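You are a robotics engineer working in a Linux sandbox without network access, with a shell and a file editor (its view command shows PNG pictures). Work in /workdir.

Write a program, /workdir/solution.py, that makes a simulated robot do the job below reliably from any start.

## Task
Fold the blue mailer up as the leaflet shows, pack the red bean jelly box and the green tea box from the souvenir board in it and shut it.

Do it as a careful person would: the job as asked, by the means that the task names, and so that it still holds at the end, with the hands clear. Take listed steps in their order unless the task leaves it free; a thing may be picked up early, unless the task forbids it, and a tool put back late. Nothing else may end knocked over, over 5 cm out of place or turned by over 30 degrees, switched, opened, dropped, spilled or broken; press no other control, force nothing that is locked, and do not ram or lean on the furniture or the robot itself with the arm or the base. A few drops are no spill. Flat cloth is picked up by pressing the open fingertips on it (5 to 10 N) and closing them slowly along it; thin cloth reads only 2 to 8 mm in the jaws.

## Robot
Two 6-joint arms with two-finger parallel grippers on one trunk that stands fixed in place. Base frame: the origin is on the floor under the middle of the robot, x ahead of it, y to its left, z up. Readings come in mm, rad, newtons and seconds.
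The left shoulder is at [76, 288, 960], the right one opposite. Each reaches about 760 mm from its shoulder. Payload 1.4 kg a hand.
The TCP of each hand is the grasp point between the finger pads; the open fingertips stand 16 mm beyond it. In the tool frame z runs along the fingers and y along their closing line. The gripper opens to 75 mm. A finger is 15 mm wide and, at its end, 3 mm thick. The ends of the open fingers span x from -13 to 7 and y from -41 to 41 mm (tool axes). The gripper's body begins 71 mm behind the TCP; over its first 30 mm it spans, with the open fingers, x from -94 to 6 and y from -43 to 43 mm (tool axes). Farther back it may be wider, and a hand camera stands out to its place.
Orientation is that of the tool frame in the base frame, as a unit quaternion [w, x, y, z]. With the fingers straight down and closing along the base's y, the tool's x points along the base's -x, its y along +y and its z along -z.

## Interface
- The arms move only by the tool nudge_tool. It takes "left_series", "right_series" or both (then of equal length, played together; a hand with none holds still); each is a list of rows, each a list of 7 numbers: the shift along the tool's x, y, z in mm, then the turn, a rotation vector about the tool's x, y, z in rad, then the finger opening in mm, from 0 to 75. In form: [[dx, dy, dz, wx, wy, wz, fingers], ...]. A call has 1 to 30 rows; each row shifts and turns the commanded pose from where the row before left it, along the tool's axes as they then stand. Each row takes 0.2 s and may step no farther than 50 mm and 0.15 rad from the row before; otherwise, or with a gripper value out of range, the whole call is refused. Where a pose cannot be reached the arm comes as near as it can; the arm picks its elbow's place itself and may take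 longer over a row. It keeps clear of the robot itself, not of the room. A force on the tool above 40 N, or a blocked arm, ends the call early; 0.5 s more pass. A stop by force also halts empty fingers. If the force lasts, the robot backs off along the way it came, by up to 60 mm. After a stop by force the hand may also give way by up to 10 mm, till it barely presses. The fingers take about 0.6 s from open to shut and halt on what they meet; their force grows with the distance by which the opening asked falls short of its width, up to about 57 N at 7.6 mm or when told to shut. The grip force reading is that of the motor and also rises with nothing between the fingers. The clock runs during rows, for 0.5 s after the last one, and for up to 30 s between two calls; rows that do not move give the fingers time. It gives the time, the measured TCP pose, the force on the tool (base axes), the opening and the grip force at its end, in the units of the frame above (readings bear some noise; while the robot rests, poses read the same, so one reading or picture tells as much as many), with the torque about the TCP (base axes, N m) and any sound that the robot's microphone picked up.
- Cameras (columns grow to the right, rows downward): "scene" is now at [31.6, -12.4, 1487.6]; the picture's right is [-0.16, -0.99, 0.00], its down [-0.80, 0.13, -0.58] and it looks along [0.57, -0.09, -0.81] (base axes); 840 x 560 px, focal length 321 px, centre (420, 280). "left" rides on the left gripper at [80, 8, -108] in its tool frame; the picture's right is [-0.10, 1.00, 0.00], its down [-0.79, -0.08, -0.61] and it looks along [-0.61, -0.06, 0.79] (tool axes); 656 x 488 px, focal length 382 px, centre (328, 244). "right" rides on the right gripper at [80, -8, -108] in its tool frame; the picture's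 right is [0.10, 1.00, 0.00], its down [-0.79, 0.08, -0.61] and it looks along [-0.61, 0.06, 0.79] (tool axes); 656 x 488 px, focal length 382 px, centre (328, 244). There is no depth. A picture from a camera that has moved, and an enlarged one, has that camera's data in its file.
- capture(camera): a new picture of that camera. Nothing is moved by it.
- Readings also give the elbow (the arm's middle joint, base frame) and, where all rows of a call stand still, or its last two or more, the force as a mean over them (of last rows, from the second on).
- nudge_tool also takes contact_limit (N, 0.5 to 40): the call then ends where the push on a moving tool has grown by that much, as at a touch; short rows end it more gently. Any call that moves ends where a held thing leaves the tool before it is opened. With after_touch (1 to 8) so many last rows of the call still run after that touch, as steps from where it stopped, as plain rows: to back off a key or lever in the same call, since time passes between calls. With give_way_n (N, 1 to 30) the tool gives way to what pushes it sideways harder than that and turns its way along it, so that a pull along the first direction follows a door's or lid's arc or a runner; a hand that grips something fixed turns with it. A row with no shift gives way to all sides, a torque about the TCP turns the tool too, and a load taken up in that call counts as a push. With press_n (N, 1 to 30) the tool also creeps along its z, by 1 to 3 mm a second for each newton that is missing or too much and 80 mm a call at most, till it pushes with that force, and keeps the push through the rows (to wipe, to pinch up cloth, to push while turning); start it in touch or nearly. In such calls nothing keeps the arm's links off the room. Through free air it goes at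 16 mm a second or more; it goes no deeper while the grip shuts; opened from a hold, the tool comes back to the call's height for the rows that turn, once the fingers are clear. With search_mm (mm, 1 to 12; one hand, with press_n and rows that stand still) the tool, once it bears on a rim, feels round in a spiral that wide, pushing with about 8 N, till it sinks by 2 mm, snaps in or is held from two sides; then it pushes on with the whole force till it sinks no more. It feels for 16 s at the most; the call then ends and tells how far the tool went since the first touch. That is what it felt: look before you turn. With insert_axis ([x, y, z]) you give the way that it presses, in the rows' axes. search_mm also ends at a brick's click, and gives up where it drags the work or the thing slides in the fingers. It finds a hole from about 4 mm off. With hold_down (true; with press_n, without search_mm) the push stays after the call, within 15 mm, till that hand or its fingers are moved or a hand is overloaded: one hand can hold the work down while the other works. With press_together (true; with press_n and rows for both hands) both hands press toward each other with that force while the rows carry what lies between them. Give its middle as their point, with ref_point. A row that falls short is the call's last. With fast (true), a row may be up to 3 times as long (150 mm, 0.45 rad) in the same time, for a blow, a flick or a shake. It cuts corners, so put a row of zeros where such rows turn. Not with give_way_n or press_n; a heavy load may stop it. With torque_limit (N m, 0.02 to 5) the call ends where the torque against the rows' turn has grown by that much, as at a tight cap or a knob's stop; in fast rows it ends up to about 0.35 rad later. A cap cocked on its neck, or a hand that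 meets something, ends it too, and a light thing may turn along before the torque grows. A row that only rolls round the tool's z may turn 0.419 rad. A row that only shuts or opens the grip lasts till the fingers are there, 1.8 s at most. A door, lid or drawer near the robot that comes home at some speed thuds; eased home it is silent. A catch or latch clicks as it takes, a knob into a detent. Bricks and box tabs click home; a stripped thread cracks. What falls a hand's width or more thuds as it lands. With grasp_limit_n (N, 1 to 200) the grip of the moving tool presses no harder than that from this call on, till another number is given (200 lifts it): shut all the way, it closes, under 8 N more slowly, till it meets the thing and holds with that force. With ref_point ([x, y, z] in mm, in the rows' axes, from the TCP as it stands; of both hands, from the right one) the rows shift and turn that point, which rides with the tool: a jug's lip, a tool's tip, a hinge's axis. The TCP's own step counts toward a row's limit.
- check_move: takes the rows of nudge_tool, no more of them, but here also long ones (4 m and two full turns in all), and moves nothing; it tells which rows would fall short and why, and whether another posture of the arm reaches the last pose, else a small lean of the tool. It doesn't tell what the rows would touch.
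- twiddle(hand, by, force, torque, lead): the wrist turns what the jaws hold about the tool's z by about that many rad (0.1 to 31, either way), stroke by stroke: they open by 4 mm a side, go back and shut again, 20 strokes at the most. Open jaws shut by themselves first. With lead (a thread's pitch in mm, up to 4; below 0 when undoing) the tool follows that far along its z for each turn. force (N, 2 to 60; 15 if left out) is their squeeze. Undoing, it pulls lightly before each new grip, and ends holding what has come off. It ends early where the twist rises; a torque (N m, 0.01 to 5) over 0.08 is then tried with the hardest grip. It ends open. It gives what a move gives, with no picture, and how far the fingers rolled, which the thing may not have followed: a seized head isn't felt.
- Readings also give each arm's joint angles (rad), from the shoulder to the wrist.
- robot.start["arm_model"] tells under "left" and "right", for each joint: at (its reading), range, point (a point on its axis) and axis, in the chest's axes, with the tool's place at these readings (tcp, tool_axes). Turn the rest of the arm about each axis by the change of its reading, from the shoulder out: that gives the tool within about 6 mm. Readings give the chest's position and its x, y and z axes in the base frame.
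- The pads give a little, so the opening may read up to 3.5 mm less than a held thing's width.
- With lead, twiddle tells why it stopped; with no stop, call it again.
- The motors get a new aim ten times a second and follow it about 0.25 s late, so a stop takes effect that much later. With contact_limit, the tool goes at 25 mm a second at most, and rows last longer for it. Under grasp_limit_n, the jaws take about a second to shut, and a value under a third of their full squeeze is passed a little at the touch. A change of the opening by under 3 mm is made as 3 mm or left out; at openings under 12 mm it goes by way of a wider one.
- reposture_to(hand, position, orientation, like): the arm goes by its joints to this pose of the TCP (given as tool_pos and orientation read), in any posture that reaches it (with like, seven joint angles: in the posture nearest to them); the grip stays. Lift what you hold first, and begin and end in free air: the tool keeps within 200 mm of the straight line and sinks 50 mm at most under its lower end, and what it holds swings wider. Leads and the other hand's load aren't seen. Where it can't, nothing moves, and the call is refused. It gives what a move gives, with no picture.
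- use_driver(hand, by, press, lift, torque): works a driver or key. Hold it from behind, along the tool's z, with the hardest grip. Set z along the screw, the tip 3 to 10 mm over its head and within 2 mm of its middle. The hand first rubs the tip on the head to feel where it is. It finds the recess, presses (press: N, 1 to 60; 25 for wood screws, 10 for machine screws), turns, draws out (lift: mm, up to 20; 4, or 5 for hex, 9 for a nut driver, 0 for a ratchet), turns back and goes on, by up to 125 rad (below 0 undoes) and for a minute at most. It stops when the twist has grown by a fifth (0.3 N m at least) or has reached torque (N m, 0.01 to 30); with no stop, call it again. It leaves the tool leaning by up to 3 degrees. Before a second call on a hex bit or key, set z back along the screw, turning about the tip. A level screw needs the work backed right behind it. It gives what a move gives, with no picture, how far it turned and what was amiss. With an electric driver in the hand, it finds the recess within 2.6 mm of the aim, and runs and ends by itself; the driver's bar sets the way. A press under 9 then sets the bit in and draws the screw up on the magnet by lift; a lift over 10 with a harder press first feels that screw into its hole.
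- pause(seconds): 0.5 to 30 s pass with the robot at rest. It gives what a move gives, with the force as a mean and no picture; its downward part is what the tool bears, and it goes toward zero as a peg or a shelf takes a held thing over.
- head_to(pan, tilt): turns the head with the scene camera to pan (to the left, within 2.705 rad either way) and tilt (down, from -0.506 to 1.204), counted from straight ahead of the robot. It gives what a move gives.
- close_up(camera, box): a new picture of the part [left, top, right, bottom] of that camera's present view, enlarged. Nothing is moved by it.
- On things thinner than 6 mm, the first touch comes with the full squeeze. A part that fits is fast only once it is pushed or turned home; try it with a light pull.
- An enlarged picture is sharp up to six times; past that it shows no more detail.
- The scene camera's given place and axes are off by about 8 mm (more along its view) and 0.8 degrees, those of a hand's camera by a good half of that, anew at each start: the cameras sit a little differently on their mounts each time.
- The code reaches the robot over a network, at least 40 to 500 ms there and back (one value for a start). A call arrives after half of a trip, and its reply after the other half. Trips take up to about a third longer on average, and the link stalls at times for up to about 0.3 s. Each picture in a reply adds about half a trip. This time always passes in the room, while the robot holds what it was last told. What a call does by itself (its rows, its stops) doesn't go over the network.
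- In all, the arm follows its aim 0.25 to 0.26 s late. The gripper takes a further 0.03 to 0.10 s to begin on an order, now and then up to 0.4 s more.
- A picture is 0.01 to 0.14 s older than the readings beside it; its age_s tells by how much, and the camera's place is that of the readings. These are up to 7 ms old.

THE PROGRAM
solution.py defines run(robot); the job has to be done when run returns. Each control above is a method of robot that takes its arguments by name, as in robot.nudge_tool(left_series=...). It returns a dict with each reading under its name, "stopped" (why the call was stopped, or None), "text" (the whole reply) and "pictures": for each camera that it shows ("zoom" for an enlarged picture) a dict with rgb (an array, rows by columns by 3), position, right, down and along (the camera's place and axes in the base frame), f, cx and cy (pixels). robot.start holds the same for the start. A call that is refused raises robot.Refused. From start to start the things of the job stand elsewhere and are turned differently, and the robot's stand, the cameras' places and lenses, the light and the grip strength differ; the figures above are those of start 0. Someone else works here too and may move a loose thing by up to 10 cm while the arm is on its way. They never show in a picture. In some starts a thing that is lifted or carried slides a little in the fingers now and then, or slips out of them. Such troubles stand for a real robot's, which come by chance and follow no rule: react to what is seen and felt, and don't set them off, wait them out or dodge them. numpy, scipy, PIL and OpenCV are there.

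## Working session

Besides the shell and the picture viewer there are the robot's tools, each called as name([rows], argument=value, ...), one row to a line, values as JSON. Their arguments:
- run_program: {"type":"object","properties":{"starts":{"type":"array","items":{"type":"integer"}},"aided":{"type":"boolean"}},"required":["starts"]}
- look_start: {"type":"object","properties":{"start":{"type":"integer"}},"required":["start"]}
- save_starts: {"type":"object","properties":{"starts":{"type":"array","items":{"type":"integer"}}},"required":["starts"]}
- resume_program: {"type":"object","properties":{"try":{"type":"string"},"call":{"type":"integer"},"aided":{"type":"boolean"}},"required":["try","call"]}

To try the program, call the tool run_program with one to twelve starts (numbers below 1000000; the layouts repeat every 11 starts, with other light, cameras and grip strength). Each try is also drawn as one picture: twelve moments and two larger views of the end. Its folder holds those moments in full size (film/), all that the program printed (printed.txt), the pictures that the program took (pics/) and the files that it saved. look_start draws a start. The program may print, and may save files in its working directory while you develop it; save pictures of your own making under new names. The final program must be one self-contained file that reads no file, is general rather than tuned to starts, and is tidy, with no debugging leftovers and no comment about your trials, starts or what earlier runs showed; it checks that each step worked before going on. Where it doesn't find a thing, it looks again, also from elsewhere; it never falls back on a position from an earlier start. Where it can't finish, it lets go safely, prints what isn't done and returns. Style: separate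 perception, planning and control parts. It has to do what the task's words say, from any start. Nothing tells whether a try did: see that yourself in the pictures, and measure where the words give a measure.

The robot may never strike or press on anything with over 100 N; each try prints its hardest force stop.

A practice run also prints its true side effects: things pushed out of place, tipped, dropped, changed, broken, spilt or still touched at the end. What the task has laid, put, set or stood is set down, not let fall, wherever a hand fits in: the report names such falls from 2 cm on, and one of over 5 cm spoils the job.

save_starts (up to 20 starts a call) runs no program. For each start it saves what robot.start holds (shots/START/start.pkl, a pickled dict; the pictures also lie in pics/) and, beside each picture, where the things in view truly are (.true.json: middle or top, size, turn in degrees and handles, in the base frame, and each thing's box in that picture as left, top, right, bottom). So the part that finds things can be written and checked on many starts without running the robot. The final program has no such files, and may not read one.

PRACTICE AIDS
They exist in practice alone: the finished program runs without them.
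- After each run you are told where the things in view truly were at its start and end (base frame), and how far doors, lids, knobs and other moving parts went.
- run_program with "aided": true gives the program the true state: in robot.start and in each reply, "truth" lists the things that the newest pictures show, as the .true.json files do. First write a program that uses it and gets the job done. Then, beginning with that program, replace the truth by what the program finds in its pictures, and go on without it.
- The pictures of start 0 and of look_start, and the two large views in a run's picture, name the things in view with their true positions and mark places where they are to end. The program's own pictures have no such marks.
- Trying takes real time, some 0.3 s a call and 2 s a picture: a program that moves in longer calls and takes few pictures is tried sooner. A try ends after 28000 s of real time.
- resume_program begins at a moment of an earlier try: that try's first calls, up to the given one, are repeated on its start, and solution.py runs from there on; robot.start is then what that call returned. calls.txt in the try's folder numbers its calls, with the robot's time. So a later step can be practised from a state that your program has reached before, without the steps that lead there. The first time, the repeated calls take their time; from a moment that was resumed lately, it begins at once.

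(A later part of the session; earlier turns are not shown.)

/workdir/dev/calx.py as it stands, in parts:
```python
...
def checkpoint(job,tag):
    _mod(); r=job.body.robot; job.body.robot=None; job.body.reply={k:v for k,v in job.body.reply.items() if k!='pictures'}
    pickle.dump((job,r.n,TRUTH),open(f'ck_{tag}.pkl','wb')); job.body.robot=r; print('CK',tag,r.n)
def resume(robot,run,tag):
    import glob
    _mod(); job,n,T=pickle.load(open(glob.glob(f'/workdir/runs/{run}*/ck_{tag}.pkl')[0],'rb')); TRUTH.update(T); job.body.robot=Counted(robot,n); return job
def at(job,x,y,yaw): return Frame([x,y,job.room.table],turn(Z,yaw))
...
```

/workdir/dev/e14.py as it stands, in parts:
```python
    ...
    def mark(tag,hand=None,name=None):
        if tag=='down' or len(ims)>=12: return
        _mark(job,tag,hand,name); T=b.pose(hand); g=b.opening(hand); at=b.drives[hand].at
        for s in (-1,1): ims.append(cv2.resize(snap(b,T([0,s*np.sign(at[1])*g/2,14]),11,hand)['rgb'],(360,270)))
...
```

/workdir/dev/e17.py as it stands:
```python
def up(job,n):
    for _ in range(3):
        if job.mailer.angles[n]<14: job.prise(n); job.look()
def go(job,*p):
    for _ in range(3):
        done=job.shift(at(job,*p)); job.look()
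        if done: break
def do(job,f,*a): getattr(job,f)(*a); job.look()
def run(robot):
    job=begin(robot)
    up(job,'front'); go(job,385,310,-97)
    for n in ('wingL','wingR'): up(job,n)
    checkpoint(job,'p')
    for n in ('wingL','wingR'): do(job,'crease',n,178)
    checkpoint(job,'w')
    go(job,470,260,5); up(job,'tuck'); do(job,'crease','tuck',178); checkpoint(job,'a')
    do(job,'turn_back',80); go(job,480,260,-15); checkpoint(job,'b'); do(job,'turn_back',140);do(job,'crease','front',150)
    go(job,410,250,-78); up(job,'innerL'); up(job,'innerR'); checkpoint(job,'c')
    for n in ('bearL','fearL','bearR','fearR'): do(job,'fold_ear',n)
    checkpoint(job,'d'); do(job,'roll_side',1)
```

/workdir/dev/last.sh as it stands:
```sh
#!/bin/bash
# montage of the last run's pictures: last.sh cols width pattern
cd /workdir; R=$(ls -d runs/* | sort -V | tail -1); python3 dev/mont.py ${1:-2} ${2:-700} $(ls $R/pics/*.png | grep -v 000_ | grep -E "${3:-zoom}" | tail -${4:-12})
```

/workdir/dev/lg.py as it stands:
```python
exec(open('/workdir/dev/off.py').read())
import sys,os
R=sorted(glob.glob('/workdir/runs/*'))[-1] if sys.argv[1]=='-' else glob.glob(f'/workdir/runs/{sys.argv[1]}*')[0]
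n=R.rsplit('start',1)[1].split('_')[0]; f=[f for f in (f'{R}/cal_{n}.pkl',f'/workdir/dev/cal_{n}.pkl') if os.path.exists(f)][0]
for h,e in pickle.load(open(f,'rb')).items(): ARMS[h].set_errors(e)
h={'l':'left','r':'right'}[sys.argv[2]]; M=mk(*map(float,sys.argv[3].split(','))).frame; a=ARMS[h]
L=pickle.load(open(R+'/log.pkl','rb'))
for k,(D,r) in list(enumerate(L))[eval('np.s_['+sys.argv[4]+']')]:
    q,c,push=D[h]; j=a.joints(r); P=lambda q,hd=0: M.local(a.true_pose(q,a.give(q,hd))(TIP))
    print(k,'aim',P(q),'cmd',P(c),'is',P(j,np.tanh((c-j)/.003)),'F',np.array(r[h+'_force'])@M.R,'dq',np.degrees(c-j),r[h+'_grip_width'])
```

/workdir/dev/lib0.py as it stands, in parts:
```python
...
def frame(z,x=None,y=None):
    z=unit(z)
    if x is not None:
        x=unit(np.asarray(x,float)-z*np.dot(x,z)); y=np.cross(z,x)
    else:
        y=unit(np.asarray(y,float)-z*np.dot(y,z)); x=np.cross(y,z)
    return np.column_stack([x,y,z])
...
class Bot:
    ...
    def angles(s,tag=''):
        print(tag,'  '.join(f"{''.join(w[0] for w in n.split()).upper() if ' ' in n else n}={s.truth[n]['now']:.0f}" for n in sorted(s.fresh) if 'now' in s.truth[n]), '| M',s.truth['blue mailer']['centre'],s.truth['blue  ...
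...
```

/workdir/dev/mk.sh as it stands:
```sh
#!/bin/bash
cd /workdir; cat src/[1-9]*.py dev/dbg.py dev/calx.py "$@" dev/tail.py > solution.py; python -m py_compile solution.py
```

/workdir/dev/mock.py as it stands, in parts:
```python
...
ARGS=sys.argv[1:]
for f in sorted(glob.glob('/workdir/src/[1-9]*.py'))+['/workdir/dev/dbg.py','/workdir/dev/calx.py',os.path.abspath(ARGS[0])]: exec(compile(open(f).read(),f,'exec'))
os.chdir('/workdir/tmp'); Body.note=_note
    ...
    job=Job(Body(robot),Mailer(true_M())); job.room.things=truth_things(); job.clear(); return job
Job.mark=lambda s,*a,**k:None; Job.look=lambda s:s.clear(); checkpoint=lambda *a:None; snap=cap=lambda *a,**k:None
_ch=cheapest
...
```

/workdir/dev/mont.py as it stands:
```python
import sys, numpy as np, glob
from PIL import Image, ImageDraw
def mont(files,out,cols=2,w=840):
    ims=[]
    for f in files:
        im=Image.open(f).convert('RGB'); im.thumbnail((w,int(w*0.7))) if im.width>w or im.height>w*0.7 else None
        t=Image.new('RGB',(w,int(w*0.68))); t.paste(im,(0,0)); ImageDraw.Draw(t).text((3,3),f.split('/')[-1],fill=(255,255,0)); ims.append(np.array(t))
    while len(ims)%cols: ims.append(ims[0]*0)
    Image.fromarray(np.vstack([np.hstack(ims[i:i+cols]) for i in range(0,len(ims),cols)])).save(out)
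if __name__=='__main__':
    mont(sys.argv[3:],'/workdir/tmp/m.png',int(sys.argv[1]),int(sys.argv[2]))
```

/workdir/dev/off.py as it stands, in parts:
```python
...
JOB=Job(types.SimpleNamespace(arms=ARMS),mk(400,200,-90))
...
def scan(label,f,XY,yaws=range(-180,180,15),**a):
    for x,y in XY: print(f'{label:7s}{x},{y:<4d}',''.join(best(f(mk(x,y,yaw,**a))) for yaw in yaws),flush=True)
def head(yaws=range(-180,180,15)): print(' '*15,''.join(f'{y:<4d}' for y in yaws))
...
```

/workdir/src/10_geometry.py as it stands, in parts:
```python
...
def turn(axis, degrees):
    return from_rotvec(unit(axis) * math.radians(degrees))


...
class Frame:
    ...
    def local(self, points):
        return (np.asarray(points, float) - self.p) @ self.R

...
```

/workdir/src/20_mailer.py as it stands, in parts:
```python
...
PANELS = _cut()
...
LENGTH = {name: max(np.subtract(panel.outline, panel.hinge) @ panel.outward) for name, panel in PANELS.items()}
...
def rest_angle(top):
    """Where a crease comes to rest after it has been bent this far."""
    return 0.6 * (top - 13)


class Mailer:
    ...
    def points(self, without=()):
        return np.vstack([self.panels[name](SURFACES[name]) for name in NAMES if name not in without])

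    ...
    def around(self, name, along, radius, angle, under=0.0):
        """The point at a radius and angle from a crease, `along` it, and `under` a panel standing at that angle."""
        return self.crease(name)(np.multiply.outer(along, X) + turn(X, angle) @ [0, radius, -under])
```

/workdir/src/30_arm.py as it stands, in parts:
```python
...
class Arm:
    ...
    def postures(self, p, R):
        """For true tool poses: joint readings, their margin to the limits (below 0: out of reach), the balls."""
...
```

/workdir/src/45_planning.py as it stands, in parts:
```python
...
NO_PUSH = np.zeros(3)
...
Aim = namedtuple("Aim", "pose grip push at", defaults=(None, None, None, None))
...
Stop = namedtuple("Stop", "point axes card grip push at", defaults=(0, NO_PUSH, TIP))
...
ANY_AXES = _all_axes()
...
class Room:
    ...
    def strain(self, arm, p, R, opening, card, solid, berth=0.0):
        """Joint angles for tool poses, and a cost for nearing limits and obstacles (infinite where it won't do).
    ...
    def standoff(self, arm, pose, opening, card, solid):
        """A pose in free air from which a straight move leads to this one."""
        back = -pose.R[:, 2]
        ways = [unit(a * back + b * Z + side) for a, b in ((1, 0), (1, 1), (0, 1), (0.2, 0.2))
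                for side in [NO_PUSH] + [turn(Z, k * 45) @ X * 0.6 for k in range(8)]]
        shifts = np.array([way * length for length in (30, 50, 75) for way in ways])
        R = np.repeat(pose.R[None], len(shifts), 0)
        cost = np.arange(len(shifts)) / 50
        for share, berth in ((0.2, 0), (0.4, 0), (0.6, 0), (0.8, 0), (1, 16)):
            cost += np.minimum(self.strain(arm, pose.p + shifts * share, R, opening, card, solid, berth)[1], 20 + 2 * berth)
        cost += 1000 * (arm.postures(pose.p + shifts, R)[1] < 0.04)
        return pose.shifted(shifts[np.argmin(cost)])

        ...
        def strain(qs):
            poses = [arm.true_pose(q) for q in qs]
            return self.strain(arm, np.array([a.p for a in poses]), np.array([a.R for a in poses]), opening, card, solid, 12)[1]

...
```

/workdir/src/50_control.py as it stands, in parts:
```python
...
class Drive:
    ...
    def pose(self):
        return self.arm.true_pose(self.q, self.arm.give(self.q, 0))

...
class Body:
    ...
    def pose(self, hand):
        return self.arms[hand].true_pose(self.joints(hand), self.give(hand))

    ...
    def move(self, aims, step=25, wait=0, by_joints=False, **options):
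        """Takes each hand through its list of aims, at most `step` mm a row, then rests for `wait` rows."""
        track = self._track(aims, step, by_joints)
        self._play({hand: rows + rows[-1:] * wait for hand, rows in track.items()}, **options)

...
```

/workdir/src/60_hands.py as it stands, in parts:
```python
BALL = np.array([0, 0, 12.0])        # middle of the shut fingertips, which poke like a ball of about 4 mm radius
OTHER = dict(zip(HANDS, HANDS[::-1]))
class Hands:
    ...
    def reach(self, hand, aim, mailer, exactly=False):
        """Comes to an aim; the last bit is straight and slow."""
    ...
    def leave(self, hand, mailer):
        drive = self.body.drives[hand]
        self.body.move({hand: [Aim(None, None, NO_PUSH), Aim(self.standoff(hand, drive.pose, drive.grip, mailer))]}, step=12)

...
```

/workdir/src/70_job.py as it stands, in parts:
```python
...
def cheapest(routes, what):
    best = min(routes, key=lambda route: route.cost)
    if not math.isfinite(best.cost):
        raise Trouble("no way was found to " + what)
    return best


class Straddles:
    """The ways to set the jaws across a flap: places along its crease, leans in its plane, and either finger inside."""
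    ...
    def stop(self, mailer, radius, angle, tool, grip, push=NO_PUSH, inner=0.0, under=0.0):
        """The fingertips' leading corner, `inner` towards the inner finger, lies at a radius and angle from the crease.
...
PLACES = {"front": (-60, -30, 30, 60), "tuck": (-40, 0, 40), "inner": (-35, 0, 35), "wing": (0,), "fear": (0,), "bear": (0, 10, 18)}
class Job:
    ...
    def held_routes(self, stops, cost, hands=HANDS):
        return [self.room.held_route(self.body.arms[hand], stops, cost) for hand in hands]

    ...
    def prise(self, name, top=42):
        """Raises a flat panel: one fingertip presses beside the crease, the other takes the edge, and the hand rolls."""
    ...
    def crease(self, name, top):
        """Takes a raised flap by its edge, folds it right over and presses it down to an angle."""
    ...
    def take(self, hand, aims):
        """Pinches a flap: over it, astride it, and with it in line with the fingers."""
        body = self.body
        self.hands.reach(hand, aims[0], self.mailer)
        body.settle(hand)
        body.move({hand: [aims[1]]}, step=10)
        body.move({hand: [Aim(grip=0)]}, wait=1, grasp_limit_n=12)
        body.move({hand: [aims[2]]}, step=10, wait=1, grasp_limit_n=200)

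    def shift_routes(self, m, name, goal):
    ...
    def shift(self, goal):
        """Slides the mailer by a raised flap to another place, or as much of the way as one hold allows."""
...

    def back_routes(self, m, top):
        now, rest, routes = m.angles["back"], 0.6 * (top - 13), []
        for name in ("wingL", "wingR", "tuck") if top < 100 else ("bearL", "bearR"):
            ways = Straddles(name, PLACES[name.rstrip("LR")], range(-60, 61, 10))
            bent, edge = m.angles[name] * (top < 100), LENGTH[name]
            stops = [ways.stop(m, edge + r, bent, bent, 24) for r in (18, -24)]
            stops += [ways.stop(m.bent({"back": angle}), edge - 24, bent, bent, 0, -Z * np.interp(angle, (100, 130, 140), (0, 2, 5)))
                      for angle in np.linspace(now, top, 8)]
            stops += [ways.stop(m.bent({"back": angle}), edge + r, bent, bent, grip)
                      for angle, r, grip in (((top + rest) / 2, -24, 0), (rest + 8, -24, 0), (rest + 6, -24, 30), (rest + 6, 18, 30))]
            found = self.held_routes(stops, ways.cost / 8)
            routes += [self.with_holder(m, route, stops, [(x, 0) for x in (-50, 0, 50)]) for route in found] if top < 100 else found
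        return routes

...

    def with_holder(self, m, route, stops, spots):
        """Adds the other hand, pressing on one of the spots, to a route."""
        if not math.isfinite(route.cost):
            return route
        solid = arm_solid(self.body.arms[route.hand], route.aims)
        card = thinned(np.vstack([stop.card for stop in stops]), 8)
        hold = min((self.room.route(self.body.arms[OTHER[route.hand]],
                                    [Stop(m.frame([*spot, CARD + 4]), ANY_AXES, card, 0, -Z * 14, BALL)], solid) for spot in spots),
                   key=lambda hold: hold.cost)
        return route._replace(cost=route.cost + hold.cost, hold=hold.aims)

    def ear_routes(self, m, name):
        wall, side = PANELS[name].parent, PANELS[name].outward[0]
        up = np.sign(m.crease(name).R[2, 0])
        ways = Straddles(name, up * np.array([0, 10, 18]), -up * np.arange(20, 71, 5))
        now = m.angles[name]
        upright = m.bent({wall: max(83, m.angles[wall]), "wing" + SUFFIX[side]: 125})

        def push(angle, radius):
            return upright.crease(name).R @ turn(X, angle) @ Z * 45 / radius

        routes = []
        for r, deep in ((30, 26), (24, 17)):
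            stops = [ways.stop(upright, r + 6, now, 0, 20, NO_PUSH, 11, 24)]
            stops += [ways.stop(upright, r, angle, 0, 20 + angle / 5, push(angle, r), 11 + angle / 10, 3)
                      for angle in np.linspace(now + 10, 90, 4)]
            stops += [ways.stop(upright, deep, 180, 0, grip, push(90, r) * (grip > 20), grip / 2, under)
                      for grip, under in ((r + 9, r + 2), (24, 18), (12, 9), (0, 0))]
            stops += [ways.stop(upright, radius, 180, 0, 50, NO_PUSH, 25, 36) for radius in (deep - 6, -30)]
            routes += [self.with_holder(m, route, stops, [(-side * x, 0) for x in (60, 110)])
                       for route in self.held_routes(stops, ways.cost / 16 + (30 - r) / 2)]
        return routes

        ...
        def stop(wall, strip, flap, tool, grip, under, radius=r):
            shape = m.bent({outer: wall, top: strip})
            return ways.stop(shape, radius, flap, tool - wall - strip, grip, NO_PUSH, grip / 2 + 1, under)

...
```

```bash
cd /workdir && python - <<'E'
s=open('src/70_job.py').read()
a=s.index('    def back_routes'); b=s.index('    def with_holder')
s=s[:a]+'''    def lift_routes(self, m):
        now, routes = m.angles["back"], []
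        for name in ("wingL", "wingR", "tuck"):
            ways = Straddles(name, PLACES[name.rstrip("LR")], range(-60, 61, 10))
            bent, edge = m.angles[name], LENGTH[name]
            for top in (92, 80):
                rest = rest_angle(top)
                stops = [ways.stop(m, edge + r, bent, bent, 24) for r in (18, -24)]
                stops += [ways.stop(m.bent({"back": angle}), edge - 24, bent, bent, 0) for angle in np.linspace(now, top, 8)]
                stops += [ways.stop(m.bent({"back": angle}), edge + r, bent, bent, grip)
                          for angle, r, grip in (((top + rest) / 2, -24, 0), (rest + 8, -24, 0), (rest + 6, -24, 30), (rest + 6, 18, 30))]
                routes += [self.with_holder(m, route, stops, [(x, 0) for x in (-50, 0, 50)])
                           for route in self.held_routes(stops, ways.cost / 8 + (92 - top) / 2)]
        return routes

    def lift_lid(self):
        """Lifts the lid and the back wall off the table by one of the lid's flaps."""
        m, body = self.mailer, self.body
        _, hand, aims, (hold,) = cheapest(self.lift_routes(m), "lift the lid")
        self.hands.reach(OTHER[hand], hold, m)
        self.take(hand, aims)
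        self.mark("pinch", hand, "back")
        body.move({hand: aims[3:6]}, step=20)
        self.mark("half", hand, "back")
        body.move({hand: aims[6:10]}, step=20, wait=2)
        self.mark("turned", hand, "back")
        body.move({hand: aims[10:13]}, step=20, wait=2)
        body.move({hand: aims[13:]}, step=12)
        self.mailer = m.bent({"back": 44})
        self.hands.leave(hand, self.mailer)
        self.hands.leave(OTHER[hand], self.mailer)

    def back_routes(self, m):
        now, end = m.angles["back"], LENGTH["back"] + LENGTH["lid"]

        def behind(along, angle, off, down):
            point = m.around("back", along, end, angle) + m.frame.R @ [0, off, -down]
            return Stop(point, ANY_AXES, m.bent({"back": angle}).points(), 0, NO_PUSH, BALL)

        def upon(along, angle, radius, force=0, under=5):
            push = m.crease("back").R @ turn(X, angle) @ Z * force
            return Stop(m.around("back", along, radius, angle, under), ANY_AXES, m.bent({"back": angle}).points(), 0, push, BALL)

        routes = []
        for along in (-45, 45):
            stops = [behind(along, now, 30, 22)] + [behind(along, angle, 8, 22) for angle in np.linspace(now, 85, 3)]
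            stops += [upon(along, *place) for place in ((105, 145, 1), (124, 135, 1), (133, 95, 2), (143, 56, 7), (120, 60, 0, 8),
                                                        (100, 120, 0, 8), (80, 190, 0, 25))]
            routes += [self.with_holder(m, self.room.route(arm, stops), stops, [(x, -30) for x in (-135, 135)])
                       for arm in self.body.arms.values()]
        return routes

    def fold_back(self):
        """A fingertip pushes the raised lid over from behind, and then the back wall down."""
        m, body = self.mailer, self.body
        _, hand, aims, (hold,) = cheapest(self.back_routes(m), "fold the back wall")
        self.hands.reach(OTHER[hand], hold, m)
        self.hands.reach(hand, aims[0], m)
        for k, aim in enumerate(aims[1:], 1):
            body.move({hand: [aim]}, step=15)
            self.mark(k, hand, "back")
        self.mailer = m.bent({"back": 78})
        self.hands.leave(hand, self.mailer)
        self.hands.leave(OTHER[hand], self.mailer)

'''+s[b:]
open('src/70_job.py','w').write(s)
E
cat > tmp/t.py <<'E'
exec(open('/workdir/dev/off.py').read())
Y_=range(-135,46,15); head(Y_); XY=((400,200),(400,300),(470,250))
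scan('lift',lambda m:JOB.lift_routes(m),XY,Y_,front=30,**W)
scan('back140',lambda m:JOB.back_routes(m),XY,Y_,front=30,back=42,**W)
E
time python tmp/t.py
```

```text
                -135-120-105-90 -75 -60 -45 -30 -15 0   15  30  45  
lift   400,200  r5  r2  r10  .   .  l11 l6  l6  l7  l9   .   .   .  
lift   400,300  r8  r12  .   .   .   .  l7  l7  l7  l17  .   .   .  
lift   470,250  r2  r11  .   .   .   .  l10 l12 l18 l12  .  l16  .  
back140400,200  r0  r0  r0  l2  l1  l0  l0  l0  l0  l0  l0  l0  l0  
back140400,300  r0  r0  l1  l3  l1  l1  l0  l0  l0  l0  l0  l0  l0  
back140470,250  r0  r0  r15  .  l9  l2  l0  l0  l0  l0  l0  l0  l0  
real	0m46.477s
user	1m15.216s
sys	0m2.161s
```

```bash
cd /workdir && python - <<'E'
s=open('dev/e17.py').read()
s=s.replace("go(job,470,260,5)","go(job,410,250,0)").replace("do(job,'turn_back',80); go(job,480,260,-15); checkpoint(job,'b'); do(job,'turn_back',140);","do(job,'lift_lid'); checkpoint(job,'b'); do(job,'fold_back'); checkpoint(job,'f'); ")
open('dev/e17.py','w').write(s)
E
python dev/mock.py dev/e17.py 10 && dev/mk.sh dev/e17.py
```

```text
start 10 [raise the front: l1] [move the mailer: l6] [raise the wingL: l5] [raise the wingR: l1] [fold the wingL: l8] [fold the wingR: l4] [move the mailer: l12] [raise the tuck: l0] [fold the tuck: l5] [lift the lid: l16] [fold the back wall: l0] EXC Trouble('no way was found to fold the front') [('run', 17), ('do', 8), ('crease', 94), ('cheapest', 27), ('cheapest', 7)]
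144 calls 325s cpu 5
```

```bash
cd /workdir && python - <<'E'
s=open('src/70_job.py').read()
a=s.index('    def back_routes'); b=s.index('    def with_holder')
s=s[:a]+'''    def wall_routes(self, m, name):
        now, end = m.angles[name], LENGTH[name] + LENGTH["lid"] * (name == "back")
        crease = m.crease(name)

        def push(angle, force):
            return crease.R @ turn(X, angle) @ Z * force

        def behind(along, angle, off):
            point = m.around(name, along, end, angle) + crease.R @ [0, off, -16]
            return Stop(point, ANY_AXES, m.bent({name: angle}).points(), 0, push(angle, 200 / end * (angle > now)), BALL)

        def upon(along, angle, radius, force=0, under=5):
            return Stop(m.around(name, along, radius, angle, under), ANY_AXES, m.bent({name: angle}).points(), 0, push(angle, force), BALL)

        over = {"back": ((105, 145, 1), (124, 135, 1), (133, 95, 2), (143, 56, 7), (120, 60, 0, 8), (100, 120, 0, 8), (80, 190, 0, 25)),
                "front": ((105, 50, 4), (124, 52, 4), (143, 55, 7), (120, 55, 0, 8), (100, 60, 0, 8), (80, 80, 0, 20))}[name]
        routes = []
        for along in (-45, 45):
            stops = [behind(along, now, 25)] + [behind(along, angle, 5) for angle in np.linspace(now, 85, 3)]
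            stops += [upon(along, *place) for place in over]
            routes += [self.with_holder(m, self.room.route(arm, stops), stops, [(x, -30 * PANELS[name].outward[1]) for x in (-135, 135)])
                       for arm in self.body.arms.values()]
        return routes

    def fold_wall(self, name):
        """A fingertip pushes a raised wall over from behind, until its ears meet the side panels."""
        m, body = self.mailer, self.body
        _, hand, aims, (hold,) = cheapest(self.wall_routes(m, name), "fold the %s wall" % name)
        self.hands.reach(OTHER[hand], hold, m)
        self.hands.reach(hand, aims[0], m)
        for k, aim in enumerate(aims[1:], 1):
            body.move({hand: [aim]}, step=15)
            self.mark(k, hand, name)
        self.mailer = m.bent({name: 78})
        self.hands.leave(hand, self.mailer)
        self.hands.leave(OTHER[hand], self.mailer)

'''+s[b:]
open('src/70_job.py','w').write(s)
s=open('dev/e17.py').read()
s=s.replace("do(job,'fold_back')","do(job,'fold_wall','back')").replace("do(job,'crease','front',150)","do(job,'fold_wall','front'); checkpoint(job,'g')")
open('dev/e17.py','w').write(s)
E
python dev/mock.py dev/e17.py 10 && dev/mk.sh dev/e17.py
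```

```text
start 10 [raise the front: l1] [move the mailer: l6] [raise the wingL: l5] [raise the wingR: l1] [fold the wingL: l8] [fold the wingR: l4] [move the mailer: l12] [raise the tuck: l0] [fold the tuck: l5] [lift the lid: l16] [fold the back wall: l0] [fold the front wall: r0] [move the mailer: l7] EXC Trouble('no way was found to raise the innerL') [('run', 18), ('up', 3), ('prise', 64), ('cheapest', 27), ('cheapest', 7)]
173 calls 390s cpu 7
```

```bash
cd /workdir && python - <<'E'
s=open('dev/e17.py').read()
s=s.replace("; up(job,'innerL'); up(job,'innerR')","").replace("for n in ('wingL','wingR'): up","for n in ('innerL','wingL','wingR','innerR'): up")
open('dev/e17.py','w').write(s)
E
python dev/mock.py dev/e17.py 10 && dev/mk.sh dev/e17.py
```

```text
start 10 [raise the front: l1] [move the mailer: l6] [raise the innerL: l0] [raise the wingL: l5] [raise the wingR: l1] [raise the innerR: l0] [fold the wingL: l8] [fold the wingR: l4] [move the mailer: l12] [raise the tuck: l0] [fold the tuck: l5] [lift the lid: l16] [fold the back wall: l0] [fold the front wall: r0] [move the mailer: l7] [fold the ear bearL: l2] [fold the ear fearL: l1] EXC Trouble('no way was found to fold the ear bearR') [('run', 19), ('do', 8), ('fold_ear', 253), ('cheapest', 27), ('cheapest', 7)]
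223 calls 510s cpu 9
```

run_program(starts=[10], aided=true)

```text
start 10: the program ran to its end; ended at 693 s after 311 calls; force stops 0; side effects: none; picture: runs/036_start10/film.png
truly, at the start (base frame, mm): blue mailer middle [426.0, 267.0, 747.0], turned -61.0 degrees; red bean jelly box middle [577.0, -98.0, 762.0], turned 8.0 degrees; blue mailer inside top [430.0, 269.0, 748.0], turned -61.0 degrees; green tea box middle [564.0, -5.0, 761.0], turned 8.0 degrees; blue mailer front wall middle [349.0, 224.0, 747.0], turned to 0.0 degrees (shut 90.0, open 0.0); blue mailer left front ear middle [294.0, 325.0, 747.0], turned to -0.0 degrees (shut 90.0, open 0.0); blue mailer left outer wall middle [365.0, 377.0, 747.0], turned to -0.0 degrees (shut 90.0, open 0.0); blue mailer right front ear middle [406.0, 124.0, 747.0], turned to -0.0 degrees (shut 90.0, open 0.0); blue mailer left wall top middle [347.0, 409.0, 747.0], turned to 0.0 degrees (shut 90.0, open 0.0); blue mailer left inner wall middle [330.0, 439.0, 747.0], turned to 0.0 degrees (shut 90.0, open 0.0); blue mailer right outer wall middle [488.0, 157.0, 747.0], turned to -0.0 degrees (shut 90.0, open 0.0); blue mailer back wall middle [504.0, 311.0, 747.0], turned to -0.0 degrees (shut 90.0, open 0.0); blue mailer left back ear middle [447.0, 411.0, 747.0], turned to 0.0 degrees (shut 90.0, open 0.0); blue mailer right wall top middle [505.0, 126.0, 747.0], turned to 0.0 degrees (shut 90.0, open 0.0); blue mailer right back ear middle [559.0, 210.0, 747.0], turned to 0.0 degrees (shut 90.0, open 0.0); blue mailer right inner wall middle [523.0, 95.0, 747.0], turned to 0.0 degrees (shut 90.0, open 0.0)
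truly, at the end (base frame, mm): blue mailer middle [422.0, 251.0, 747.0], turned -81.0 degrees; red bean jelly box middle [577.0, -98.0, 762.0], turned 8.0 degrees; blue mailer inside top [426.0, 251.0, 748.0], turned -81.0 degrees; green tea box middle [564.0, -5.0, 761.0], turned 8.0 degrees; blue mailer left front ear middle [330.0, 353.0, 772.0], turned to 1.3 degrees (shut 90.0, open 0.0); blue mailer left inner wall middle [392.0, 444.0, 756.0], turned to 15.9 degrees (shut 90.0, open 0.0); blue mailer left lid wing middle [480.0, 340.0, 868.0], turned to 95.7 degrees (shut 90.0, open 0.0); blue mailer left wall top middle [397.0, 411.0, 747.0], turned to -0.1 degrees (shut 90.0, open 0.0); blue mailer left outer wall middle [402.0, 375.0, 747.0], turned to 0.0 degrees (shut 90.0, open 0.0); blue mailer left back ear middle [469.0, 375.0, 777.0], turned to 0.4 degrees (shut 90.0, open 0.0); blue mailer tuck flap middle [519.0, 266.0, 939.0], turned to 44.5 degrees (shut 90.0, open 0.0); blue mailer front wall middle [346.0, 239.0, 772.0], turned to 51.9 degrees (shut 90.0, open 0.0); blue mailer lid middle [515.0, 265.0, 861.0], turned to -0.2 degrees (shut 90.0, open 0.0); blue mailer back wall middle [488.0, 261.0, 778.0], turned to 71.9 degrees (shut 90.0, open 0.0); blue mailer right lid wing middle [504.0, 183.0, 869.0], turned to 95.5 degrees (shut 90.0, open 0.0); blue mailer right front ear middle [364.0, 126.0, 771.0], turned to -0.0 degrees (shut 90.0, open 0.0)
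truly, parts that move: blue mailer front wall turns from 90 (shut) to 0 (open) degrees: 0 at the start, 0 to 101.4 on the way, 51.9 at the end; blue mailer left front ear turns from 90 (shut) to 0 (open) degrees: -0 at the start, -3.8 to 1.5 on the way, 1.3 at the end; blue mailer left outer wall turns from 90 (shut) to 0 (open) degrees: -0 at the start, -0.1 to 2.3 on the way, 0 at the end; blue mailer right front ear turns from 90 (shut) to 0 (open) degrees: -0 at the start, -0 to -0 on the way, -0 at the end; blue mailer left wall top turns from 90 (shut) to 0 (open) degrees: 0 at the start, -0.5 to 0.5 on the way, -0.1 at the end; blue mailer left inner wall turns from 90 (shut) to 0 (open) degrees: 0 at the start, -0.1 to 16.9 on the way, 15.9 at the end; blue mailer right outer wall turns from 90 (shut) to 0 (open) degrees: -0 at the start, -0.1 to 0.2 on the way, 0.1 at the end; blue mailer back wall turns from 90 (shut) to 0 (open) degrees: -0 at the start, -0.1 to 140.3 on the way, 71.9 at the end
=33 innerL=17 wingL=96 wingR=96 x=412 y=260
grip [[-48.7 254.1  -2.7] g68/11] 
roll [[-50.2 243.6  20.2] g62/2] tuck=54
LOOK  front=33 innerL=17 tuck=25 wingL=96 wingR=96 x=409 y=257
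pinch [[-37.8 259.4  34.5] g6/6] lid=2 tuck=32 x=405 y=245
turned [[-34.3 203.2  51.9] g8/20] lid=-0 tuck=97 y=234
press [[-30.4 224.7  43.8] g10/28] tuck=75 x=409 y=237 yaw=-3
LOOK  innerL=17 tuck=45 wingL=96 wingR=96 x=424 y=175
CK a 180
pinch [[-36.8 257.1  26.7] g2/56] yaw=1
half [[-34.2 194.9 150.7] g2/56] back=34 lid=10 tuck=40 x=426 y=178
turned [[-37.9  20.7 200.4] g2/56] back=91 lid=6 tuck=38
LOOK  back=41 innerL=17 tuck=44 wingL=96 wingR=96 x=427 y=179
CK b 201
1 [[-48.1 192.7  99.2] g0/42] lid=1
2 [[-47.3 138.1 138.6] g0/42] back=62
3 [[-46.4  76.1 157.7] g0/42] back=83 lid=4
4 [[-45.6  24.3 141.1] g0/42] back=102
5 [[-46.4 -17.6 113.6] g0/42] back=122
6 [[-46.8 -12.9  73.9] g0/42] back=134
7 [[-47.1 -10.1  52. ] g0/42] back=140 bearL=-7 bearR=-7 lid=13
8 [[-46.3  27.9  57. ] g0/42] back=122 bearL=-1 bearR=-1 lid=2
9 [[-45.7  43.4 116.6] g0/42] back=99
10 [[-46.8 111.9 180.7] g0/42] back=76
LOOK  back=76 innerL=17 tuck=44 wingL=96 wingR=96 x=427 y=179
CK f 230
1 [[  43.9 -115.7   15.4] g0/42] 
2 [[ 47.6 -89.7  39.4] g0/42] front=56 x=429 y=185
3 [[ 55.5 -65.4  49. ] g0/42] front=64 outerL=2 tilt=2 x=432 y=198 yaw=7
4 [[ 60.8 -45.8  49.6] g0/42] front=72 outerL=1 y=206 yaw=10
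5 [[ 62.5 -37.7  49.5] g0/42] front=76 tilt=0 y=210
6 [[ 55.8 -13.9  35.3] g0/42] back=75 front=101
7 [[ 48.2 -41.3  50.3] g0/42] front=77 outerL=2 tilt=2
8 [[ 45.9 -52.9  58.4] g0/42] front=52 outerL=-0 tilt=0
9 [[ 46.5 -88.5  73.1] g0/42] 
LOOK  back=75 front=52 innerL=17 tuck=44 wingL=96 wingR=96 x=433 y=210 yaw=11
CK g 259
taken [[ 32.2 -72.8  38.8] g2/57] front=63 y=212
there [[-94.5   9.3  38.7] g2/56] back=70 front=64 lid=0 x=406 y=245 yaw=-78
LOOK  back=70 front=51 innerL=17 tuck=44 wingL=96 wingR=96 x=408 y=247 yaw=-78
CK c 273
90 [[-94.5  59.1  37.2] g38/0] bearL=2
in [[-75.5  54.8  38.4] g33/0] back=75
shut [[-76.7  62.5  40.4] g2/56] back=83 bearL=0
LOOK  back=76 front=51 innerL=16 tuck=44 wingL=96 wingR=96 x=409 y=247 yaw=-78
90 [[-89.7 -50.5  41.1] g38/0] back=73 x=425 y=244 yaw=-85
in [[-61.4 -49.2  41.3] g38/0] front=56
shut [[-60.3 -52.3  45. ] g2/56] front=79 x=419 y=249 yaw=-80
LOOK  back=72 front=52 innerL=16 tuck=44 wingL=96 wingR=96 x=422 y=251 yaw=-81
EXC Trouble('no way was found to fold the ear bearR') [('run', 1354), ('do', 1343), ('fold_ear', 1196), ('cheapest', 950)]
```

```bash
cd /workdir && head -52 runs/036_start10/printed.txt | cut -c1-110
```

```text
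LOOK  x=426 y=267 yaw=-61
grip [[-60.6 -87.4  -0.1] g68/13] 
roll [[-60.6 -76.   23. ] g63/0] front=6 x=429 y=269
LOOK  front=6 x=430 y=269 yaw=-61
grip [[-60.5 -87.4  -0.3] g69/12] 
roll [[-60.  -75.9  22.8] g63/0] front=16 x=432
LOOK  front=16 x=432 y=270 yaw=-61
taken [[ 59.4 -86.8  33.6] g3/18] back=2 front=36 tilt=2 x=436 y=275
there [[-33.3 -92.1  50.1] g3/19] front=79 x=408 y=309 yaw=-96
LOOK  front=36 x=429 y=306 yaw=-94
grip [[-192.3  -41.5   -3. ] g73/12] back=-0 tilt=0
roll [[-182.3  -41.4   21.7] g66/0] innerL=17 y=301
LOOK  front=36 innerL=17 x=427 y=299 yaw=-94
grip [[-107.4  186.8   -6.9] g59/12] 
roll [[-96.1 186.9  13.2] g54/3] wingL=50
LOOK  front=36 innerL=17 wingL=22 x=423 y=291 yaw=-94
grip [[104.7 188.4  -7. ] g62/14] 
roll [[ 91.9 190.   14.9] g57/1] wingR=52
LOOK  front=36 innerL=17 wingL=22 x=416 y=298 yaw=-94
grip [[192.5  29.7  -4.1] g72/13] wingR=24
roll [[181.9  31.1  21.1] g66/4] innerR=45 topR=4
LOOK  front=36 innerL=17 wingL=22 x=416 y=299 yaw=-94
CK p 103
pinch [[-113.8  193.7   38.9] g2/57] wingL=50 y=301
turned [[-50.6 195.   38.4] g2/55] wingL=131 x=419 y=296
press [[-31.1 195.9   8.6] g9/11] wingL=172
LOOK  front=36 innerL=17 wingL=97 x=413 y=287 yaw=-99
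pinch [[103.5 188.9  35.3] g2/45] innerR=19 topR=0 wingR=48 x=410 y=298
turned [[ 44.6 192.2  36.4] g2/43] wingR=130 x=412 y=290
press [[ 25.1 191.7   7. ] g10/7] wingR=172
LOOK  front=36 innerL=17 wingL=96 x=410 y=300 yaw=-93
CK w 135
taken [[ 32.5 -67.2  46.5] g2/44] back=2 front=60 tilt=3 x=419 y=297
there [[120.6  38.4  40.5] g3/44] back=0 front=64 tilt=0 x=412 y=253 yaw=-1
LOOK  front=33 innerL=17 wingL=96 wingR=96 x=412 y=260
grip [[-48.7 254.1  -2.7] g68/11] 
roll [[-50.2 243.6  20.2] g62/2] tuck=54
LOOK  front=33 innerL=17 tuck=25 wingL=96 wingR=96 x=409 y=257
pinch [[-37.8 259.4  34.5] g6/6] lid=2 tuck=32 x=405 y=245
turned [[-34.3 203.2  51.9] g8/20] lid=-0 tuck=97 y=234
press [[-30.4 224.7  43.8] g10/28] tuck=75 x=409 y=237 yaw=-3
LOOK  innerL=17 tuck=45 wingL=96 wingR=96 x=424 y=175
CK a 180
pinch [[-36.8 257.1  26.7] g2/56] yaw=1
half [[-34.2 194.9 150.7] g2/56] back=34 lid=10 tuck=40 x=426 y=178
turned [[-37.9  20.7 200.4] g2/56] back=91 lid=6 tuck=38
LOOK  back=41 innerL=17 tuck=44 wingL=96 wingR=96 x=427 y=179
CK b 201
1 [[-48.1 192.7  99.2] g0/42] lid=1
2 [[-47.3 138.1 138.6] g0/42] back=62
3 [[-46.4  76.1 157.7] g0/42] back=83 lid=4
4 [[-45.6  24.3 141.1] g0/42] back=102
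```

View /workdir/runs/036_start10/film.png

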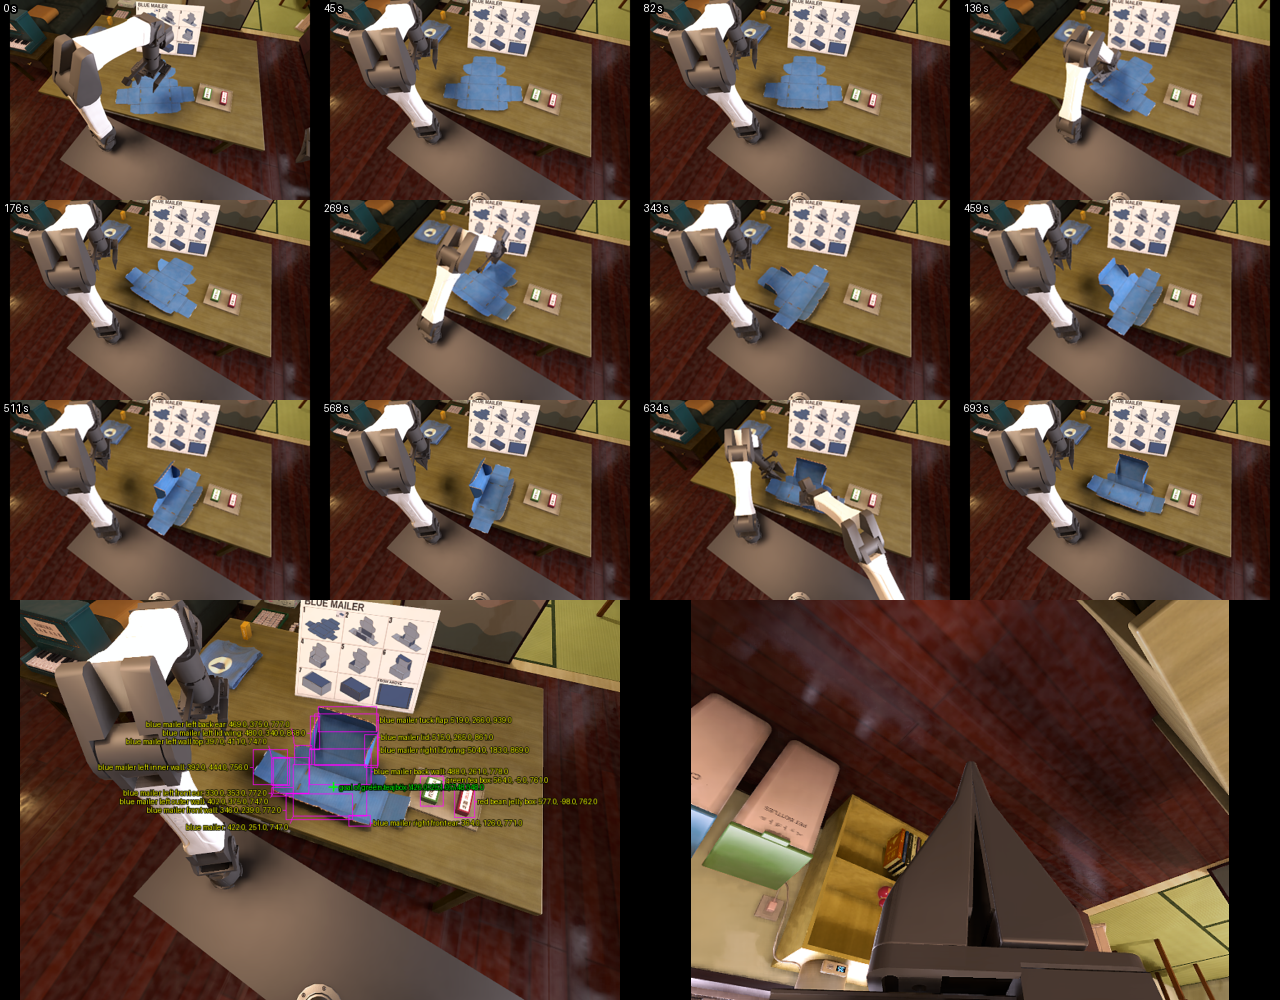

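```bash
cd /workdir && dev/last.sh 3 420 'left' 6 && python dev/lg.py - l 408,247,-78 '275:290' | cut -c1-130
```

```text
(no output)
```

View /workdir/tmp/m.png

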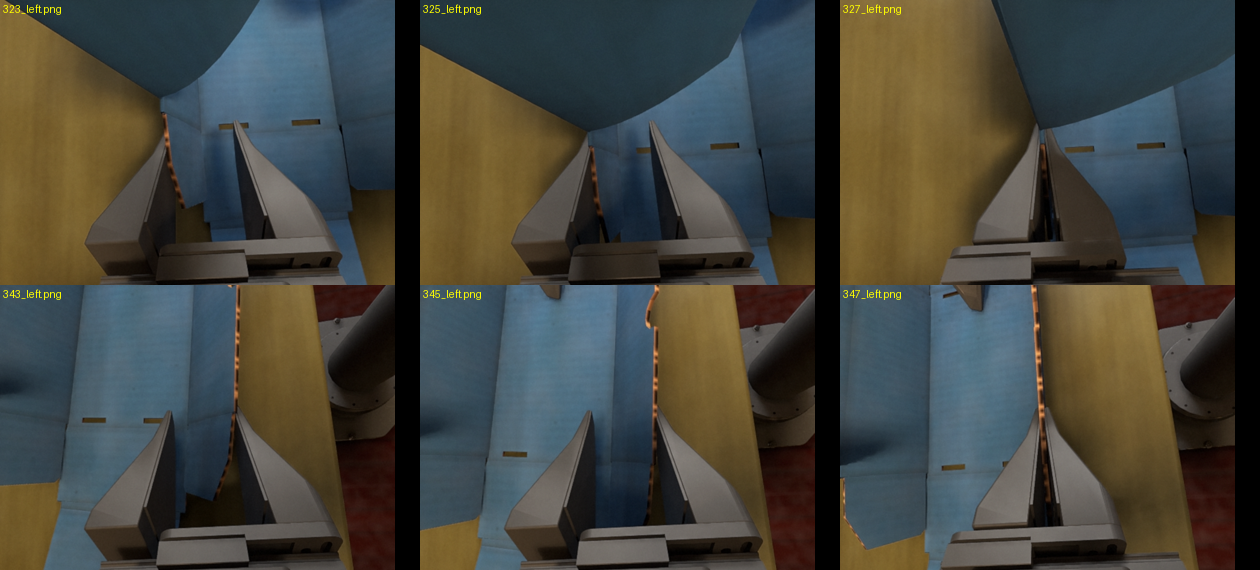

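```bash
cd /workdir && ls runs | tail -3; python dev/lg.py 036 l 408,247,-78 '-36:-20' | cut -c1-125
```

```text
034_start10
035_start10
036_start10
200 aim [128.5  51.4  39.7] cmd [121.1  47.5  30.9] is [119.4  47.2  41.5] F [1.7 0.4 2.8] dq [ 0.2  1.1 -0.1 -1.2 -1.3  0.3]
201 aim [117.8  51.6  46. ] cmd [113.   48.4  41.9] is [114.9  47.6  42.3] F [5.7 4.4 1.5] dq [ 0.4 -0.6  0.9 -0.9 -0.9  0.8]
202 aim [ 33.7 -73.1  45.9] cmd [ 28.8 -81.   40.6] is [ 30.7 -77.7  42.2] F [ 5.4  3.  -2.4] dq [ 0.5 -0.3  0.2  0.9 -1.4  1
203 aim [ 25.4 -96.8  67.7] cmd [  21.9 -102.6   65.7] is [  22.2 -101.3   64.7] F [ 1.5  3.4 -2.7] dq [-0.2 -0.4 -0.   0.5  
204 aim [  17.7 -109.1   93.9] cmd [  19.  -109.7   97.2] is [  16.3 -111.9   93.4] F [-1.1  0.9 -3.5] dq [ 0.   0.  -0.9  0.
205 aim [-258.3  -74.9  223.9] cmd [-258.7  -74.1  223.1] is [-258.1  -77.1  222.8] F [ 3.6 -5.1 -3.3] dq [-0.   0.9 -1.   0.
206 aim [-258.3  -74.9  223.9] cmd [-258.7  -74.1  223.1] is [-258.7  -78.   222.8] F [ 3.4 -3.8 -3.4] dq [-0.2  1.  -1.2  0.
207 aim [-258.3  -74.9  223.9] cmd [-258.7  -74.1  223.1] is [-258.7  -78.   222.8] F [ 2.2 -3.8 -2.3] dq [-0.2  1.  -1.2  0.
208 aim [-258.3  -74.9  223.9] cmd [-258.7  -74.1  223.1] is [-258.7  -78.   222.8] F [ 2.5 -3.5 -2.2] dq [-0.2  1.  -1.2  0.
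209 aim [-110.    75.1   84.2] cmd [-106.8   76.1   82.8] is [-111.6   74.5   85.1] F [ 3.5 -7.6  1.4] dq [-0.5  1.2 -1.4  1.
210 aim [-124.    96.7   41.3] cmd [-127.1   94.9   37.6] is [-123.4   94.4   44. ] F [ 3.6 -6.1  2.3] dq [ 0.2  1.4 -1.6  0.
211 aim [-124.    96.7   41.3] cmd [-128.    97.1   34.8] is [-124.1   95.5   43. ] F [ 4.1 -6.   1.5] dq [ 0.1  1.6 -2.   0.
212 aim [-124.    96.7   41.3] cmd [-128.1   97.2   32.6] is [-125.8   96.5   40.3] F [ 2.9 -7.1  3.5] dq [ 0.   1.  -0.9 -0.
213 aim [-97.2  57.7  46.1] cmd [-90.8  61.4  46. ] is [-94.5  59.3  40.7] F [-4.3  7.1 -3.9] dq [-0.3 -0.6  0.   0.1 -0.7 -0
214 aim [-77.2  52.3  46.8] cmd [-70.8  55.8  46.8] is [-75.5  55.1  41.9] F [-4.   4.3 -3.1] dq [-0.5 -0.7  0.2  0.1 -0.3 -0
215 aim [-77.2  61.7  45.6] cmd [-75.2  65.7  39.5] is [-76.6  62.7  43.9] F [ 3.  -5.   3.3] dq [-0.2  1.1 -1.1 -0.1  0.  -0
```

```bash
cd /workdir && python - <<'E'
s=open('src/70_job.py').read()
s=s.replace('''        body.move({hand: [aims[1]]}, step=10)
        body.move({hand: [Aim(grip=0)]}, wait=1, grasp_limit_n=12)
        body.move({hand: [aims[2]]}, step=10, wait=1, grasp_limit_n=200)
''','''        body.move({hand: [aims[1]]}, step=10)
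        body.move({hand: [Aim(grip=aims[1].grip - 15 if aims[1].grip > 26 else 0)]}, wait=1)
        body.move({hand: [aims[2]]}, step=10, wait=1)
''')
s=s.replace('''            stops = [ways.stop(upright, r + 6, now, 0, 20, NO_PUSH, 11, 24)]
''','''            stops = [ways.stop(m, r + 6, now, 0, 20, NO_PUSH, 11, 22)]
''')
s=s.replace('''stops, [(x, -30 * PANELS[name].outward[1]) for x in (-135, 135)])''','''stops, spots, 24)''')
s=s.replace('''            stops += [upon(along, *place) for place in over]
''','''            stops += [upon(along, *place) for place in over]
            spots = [m.frame.local(crease([along * x, -90, 0]))[:2] for x in (0, 1.6, 2.6, 3.2)]
''')
s=s.replace("def with_holder(self, m, route, stops, spots):","def with_holder(self, m, route, stops, spots, force=18):").replace("card, 0, -Z * 14, BALL)","card, 0, -Z * force, BALL)")
open('src/70_job.py','w').write(s)
s=open('src/45_planning.py').read()
a=s.index("        shifts = np.array([way * length"); b=s.index("        cost += 1000 * (arm.postures(pose.p + shifts")
s=s[:a]+'''        shifts = np.array([way * length for length in (30, 50, 75) for way in ways])
        R = np.repeat(pose.R[None], len(shifts), 0)
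        cost = np.arange(len(shifts)) / 50
        for share, berth in zip(np.arange(1, 9) / 8, (0, 2, 4, 6, 7, 8, 8, 16)):
            cost += np.minimum(self.strain(arm, pose.p + shifts * share, R, opening, card, solid, berth)[1], 20 + 2 * berth)
'''+s[b:]
open('src/45_planning.py','w').write(s)
E
cat > dev/ops.py <<'E'
def up(job,n):
    for _ in range(3):
        if job.mailer.angles[n]<14: job.prise(n); job.look()
def go(job,*p):
    for _ in range(3):
        done=job.shift(at(job,*p)); job.look()
        if done: break
def do(job,f,*a): getattr(job,f)(*a); job.look()
def quiet(job,f,*a):
    Job.mark=lambda *a,**k:None
    f(job,*a); Job.mark=_mark
E
cat > dev/e18.py <<'E'
def run(robot):
    job=resume(robot,'036','w')
    quiet(job,go,410,250,0); quiet(job,up,'tuck'); do(job,'crease','tuck',178); checkpoint(job,'a')
    quiet(job,do,'lift_lid'); quiet(job,do,'fold_wall','back'); checkpoint(job,'f'); do(job,'fold_wall','front'); checkpoint(job,'g')
    go(job,410,250,-78); checkpoint(job,'c')
    for n in ('bearL','fearL','fearR'): do(job,'fold_ear',n)
    checkpoint(job,'d')
E
sed -i 's#dev/calx.py "\$@"#dev/calx.py dev/ops.py "$@"#' dev/mk.sh; sed -i "s#'/workdir/dev/calx.py',#'/workdir/dev/calx.py','/workdir/dev/ops.py',#" dev/mock.py; sed -i 's/^Job.mark=lambda s/_mark=Job.mark=lambda s/' dev/mock.py; dev/mk.sh dev/e18.py
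```

```text
(no output)
```

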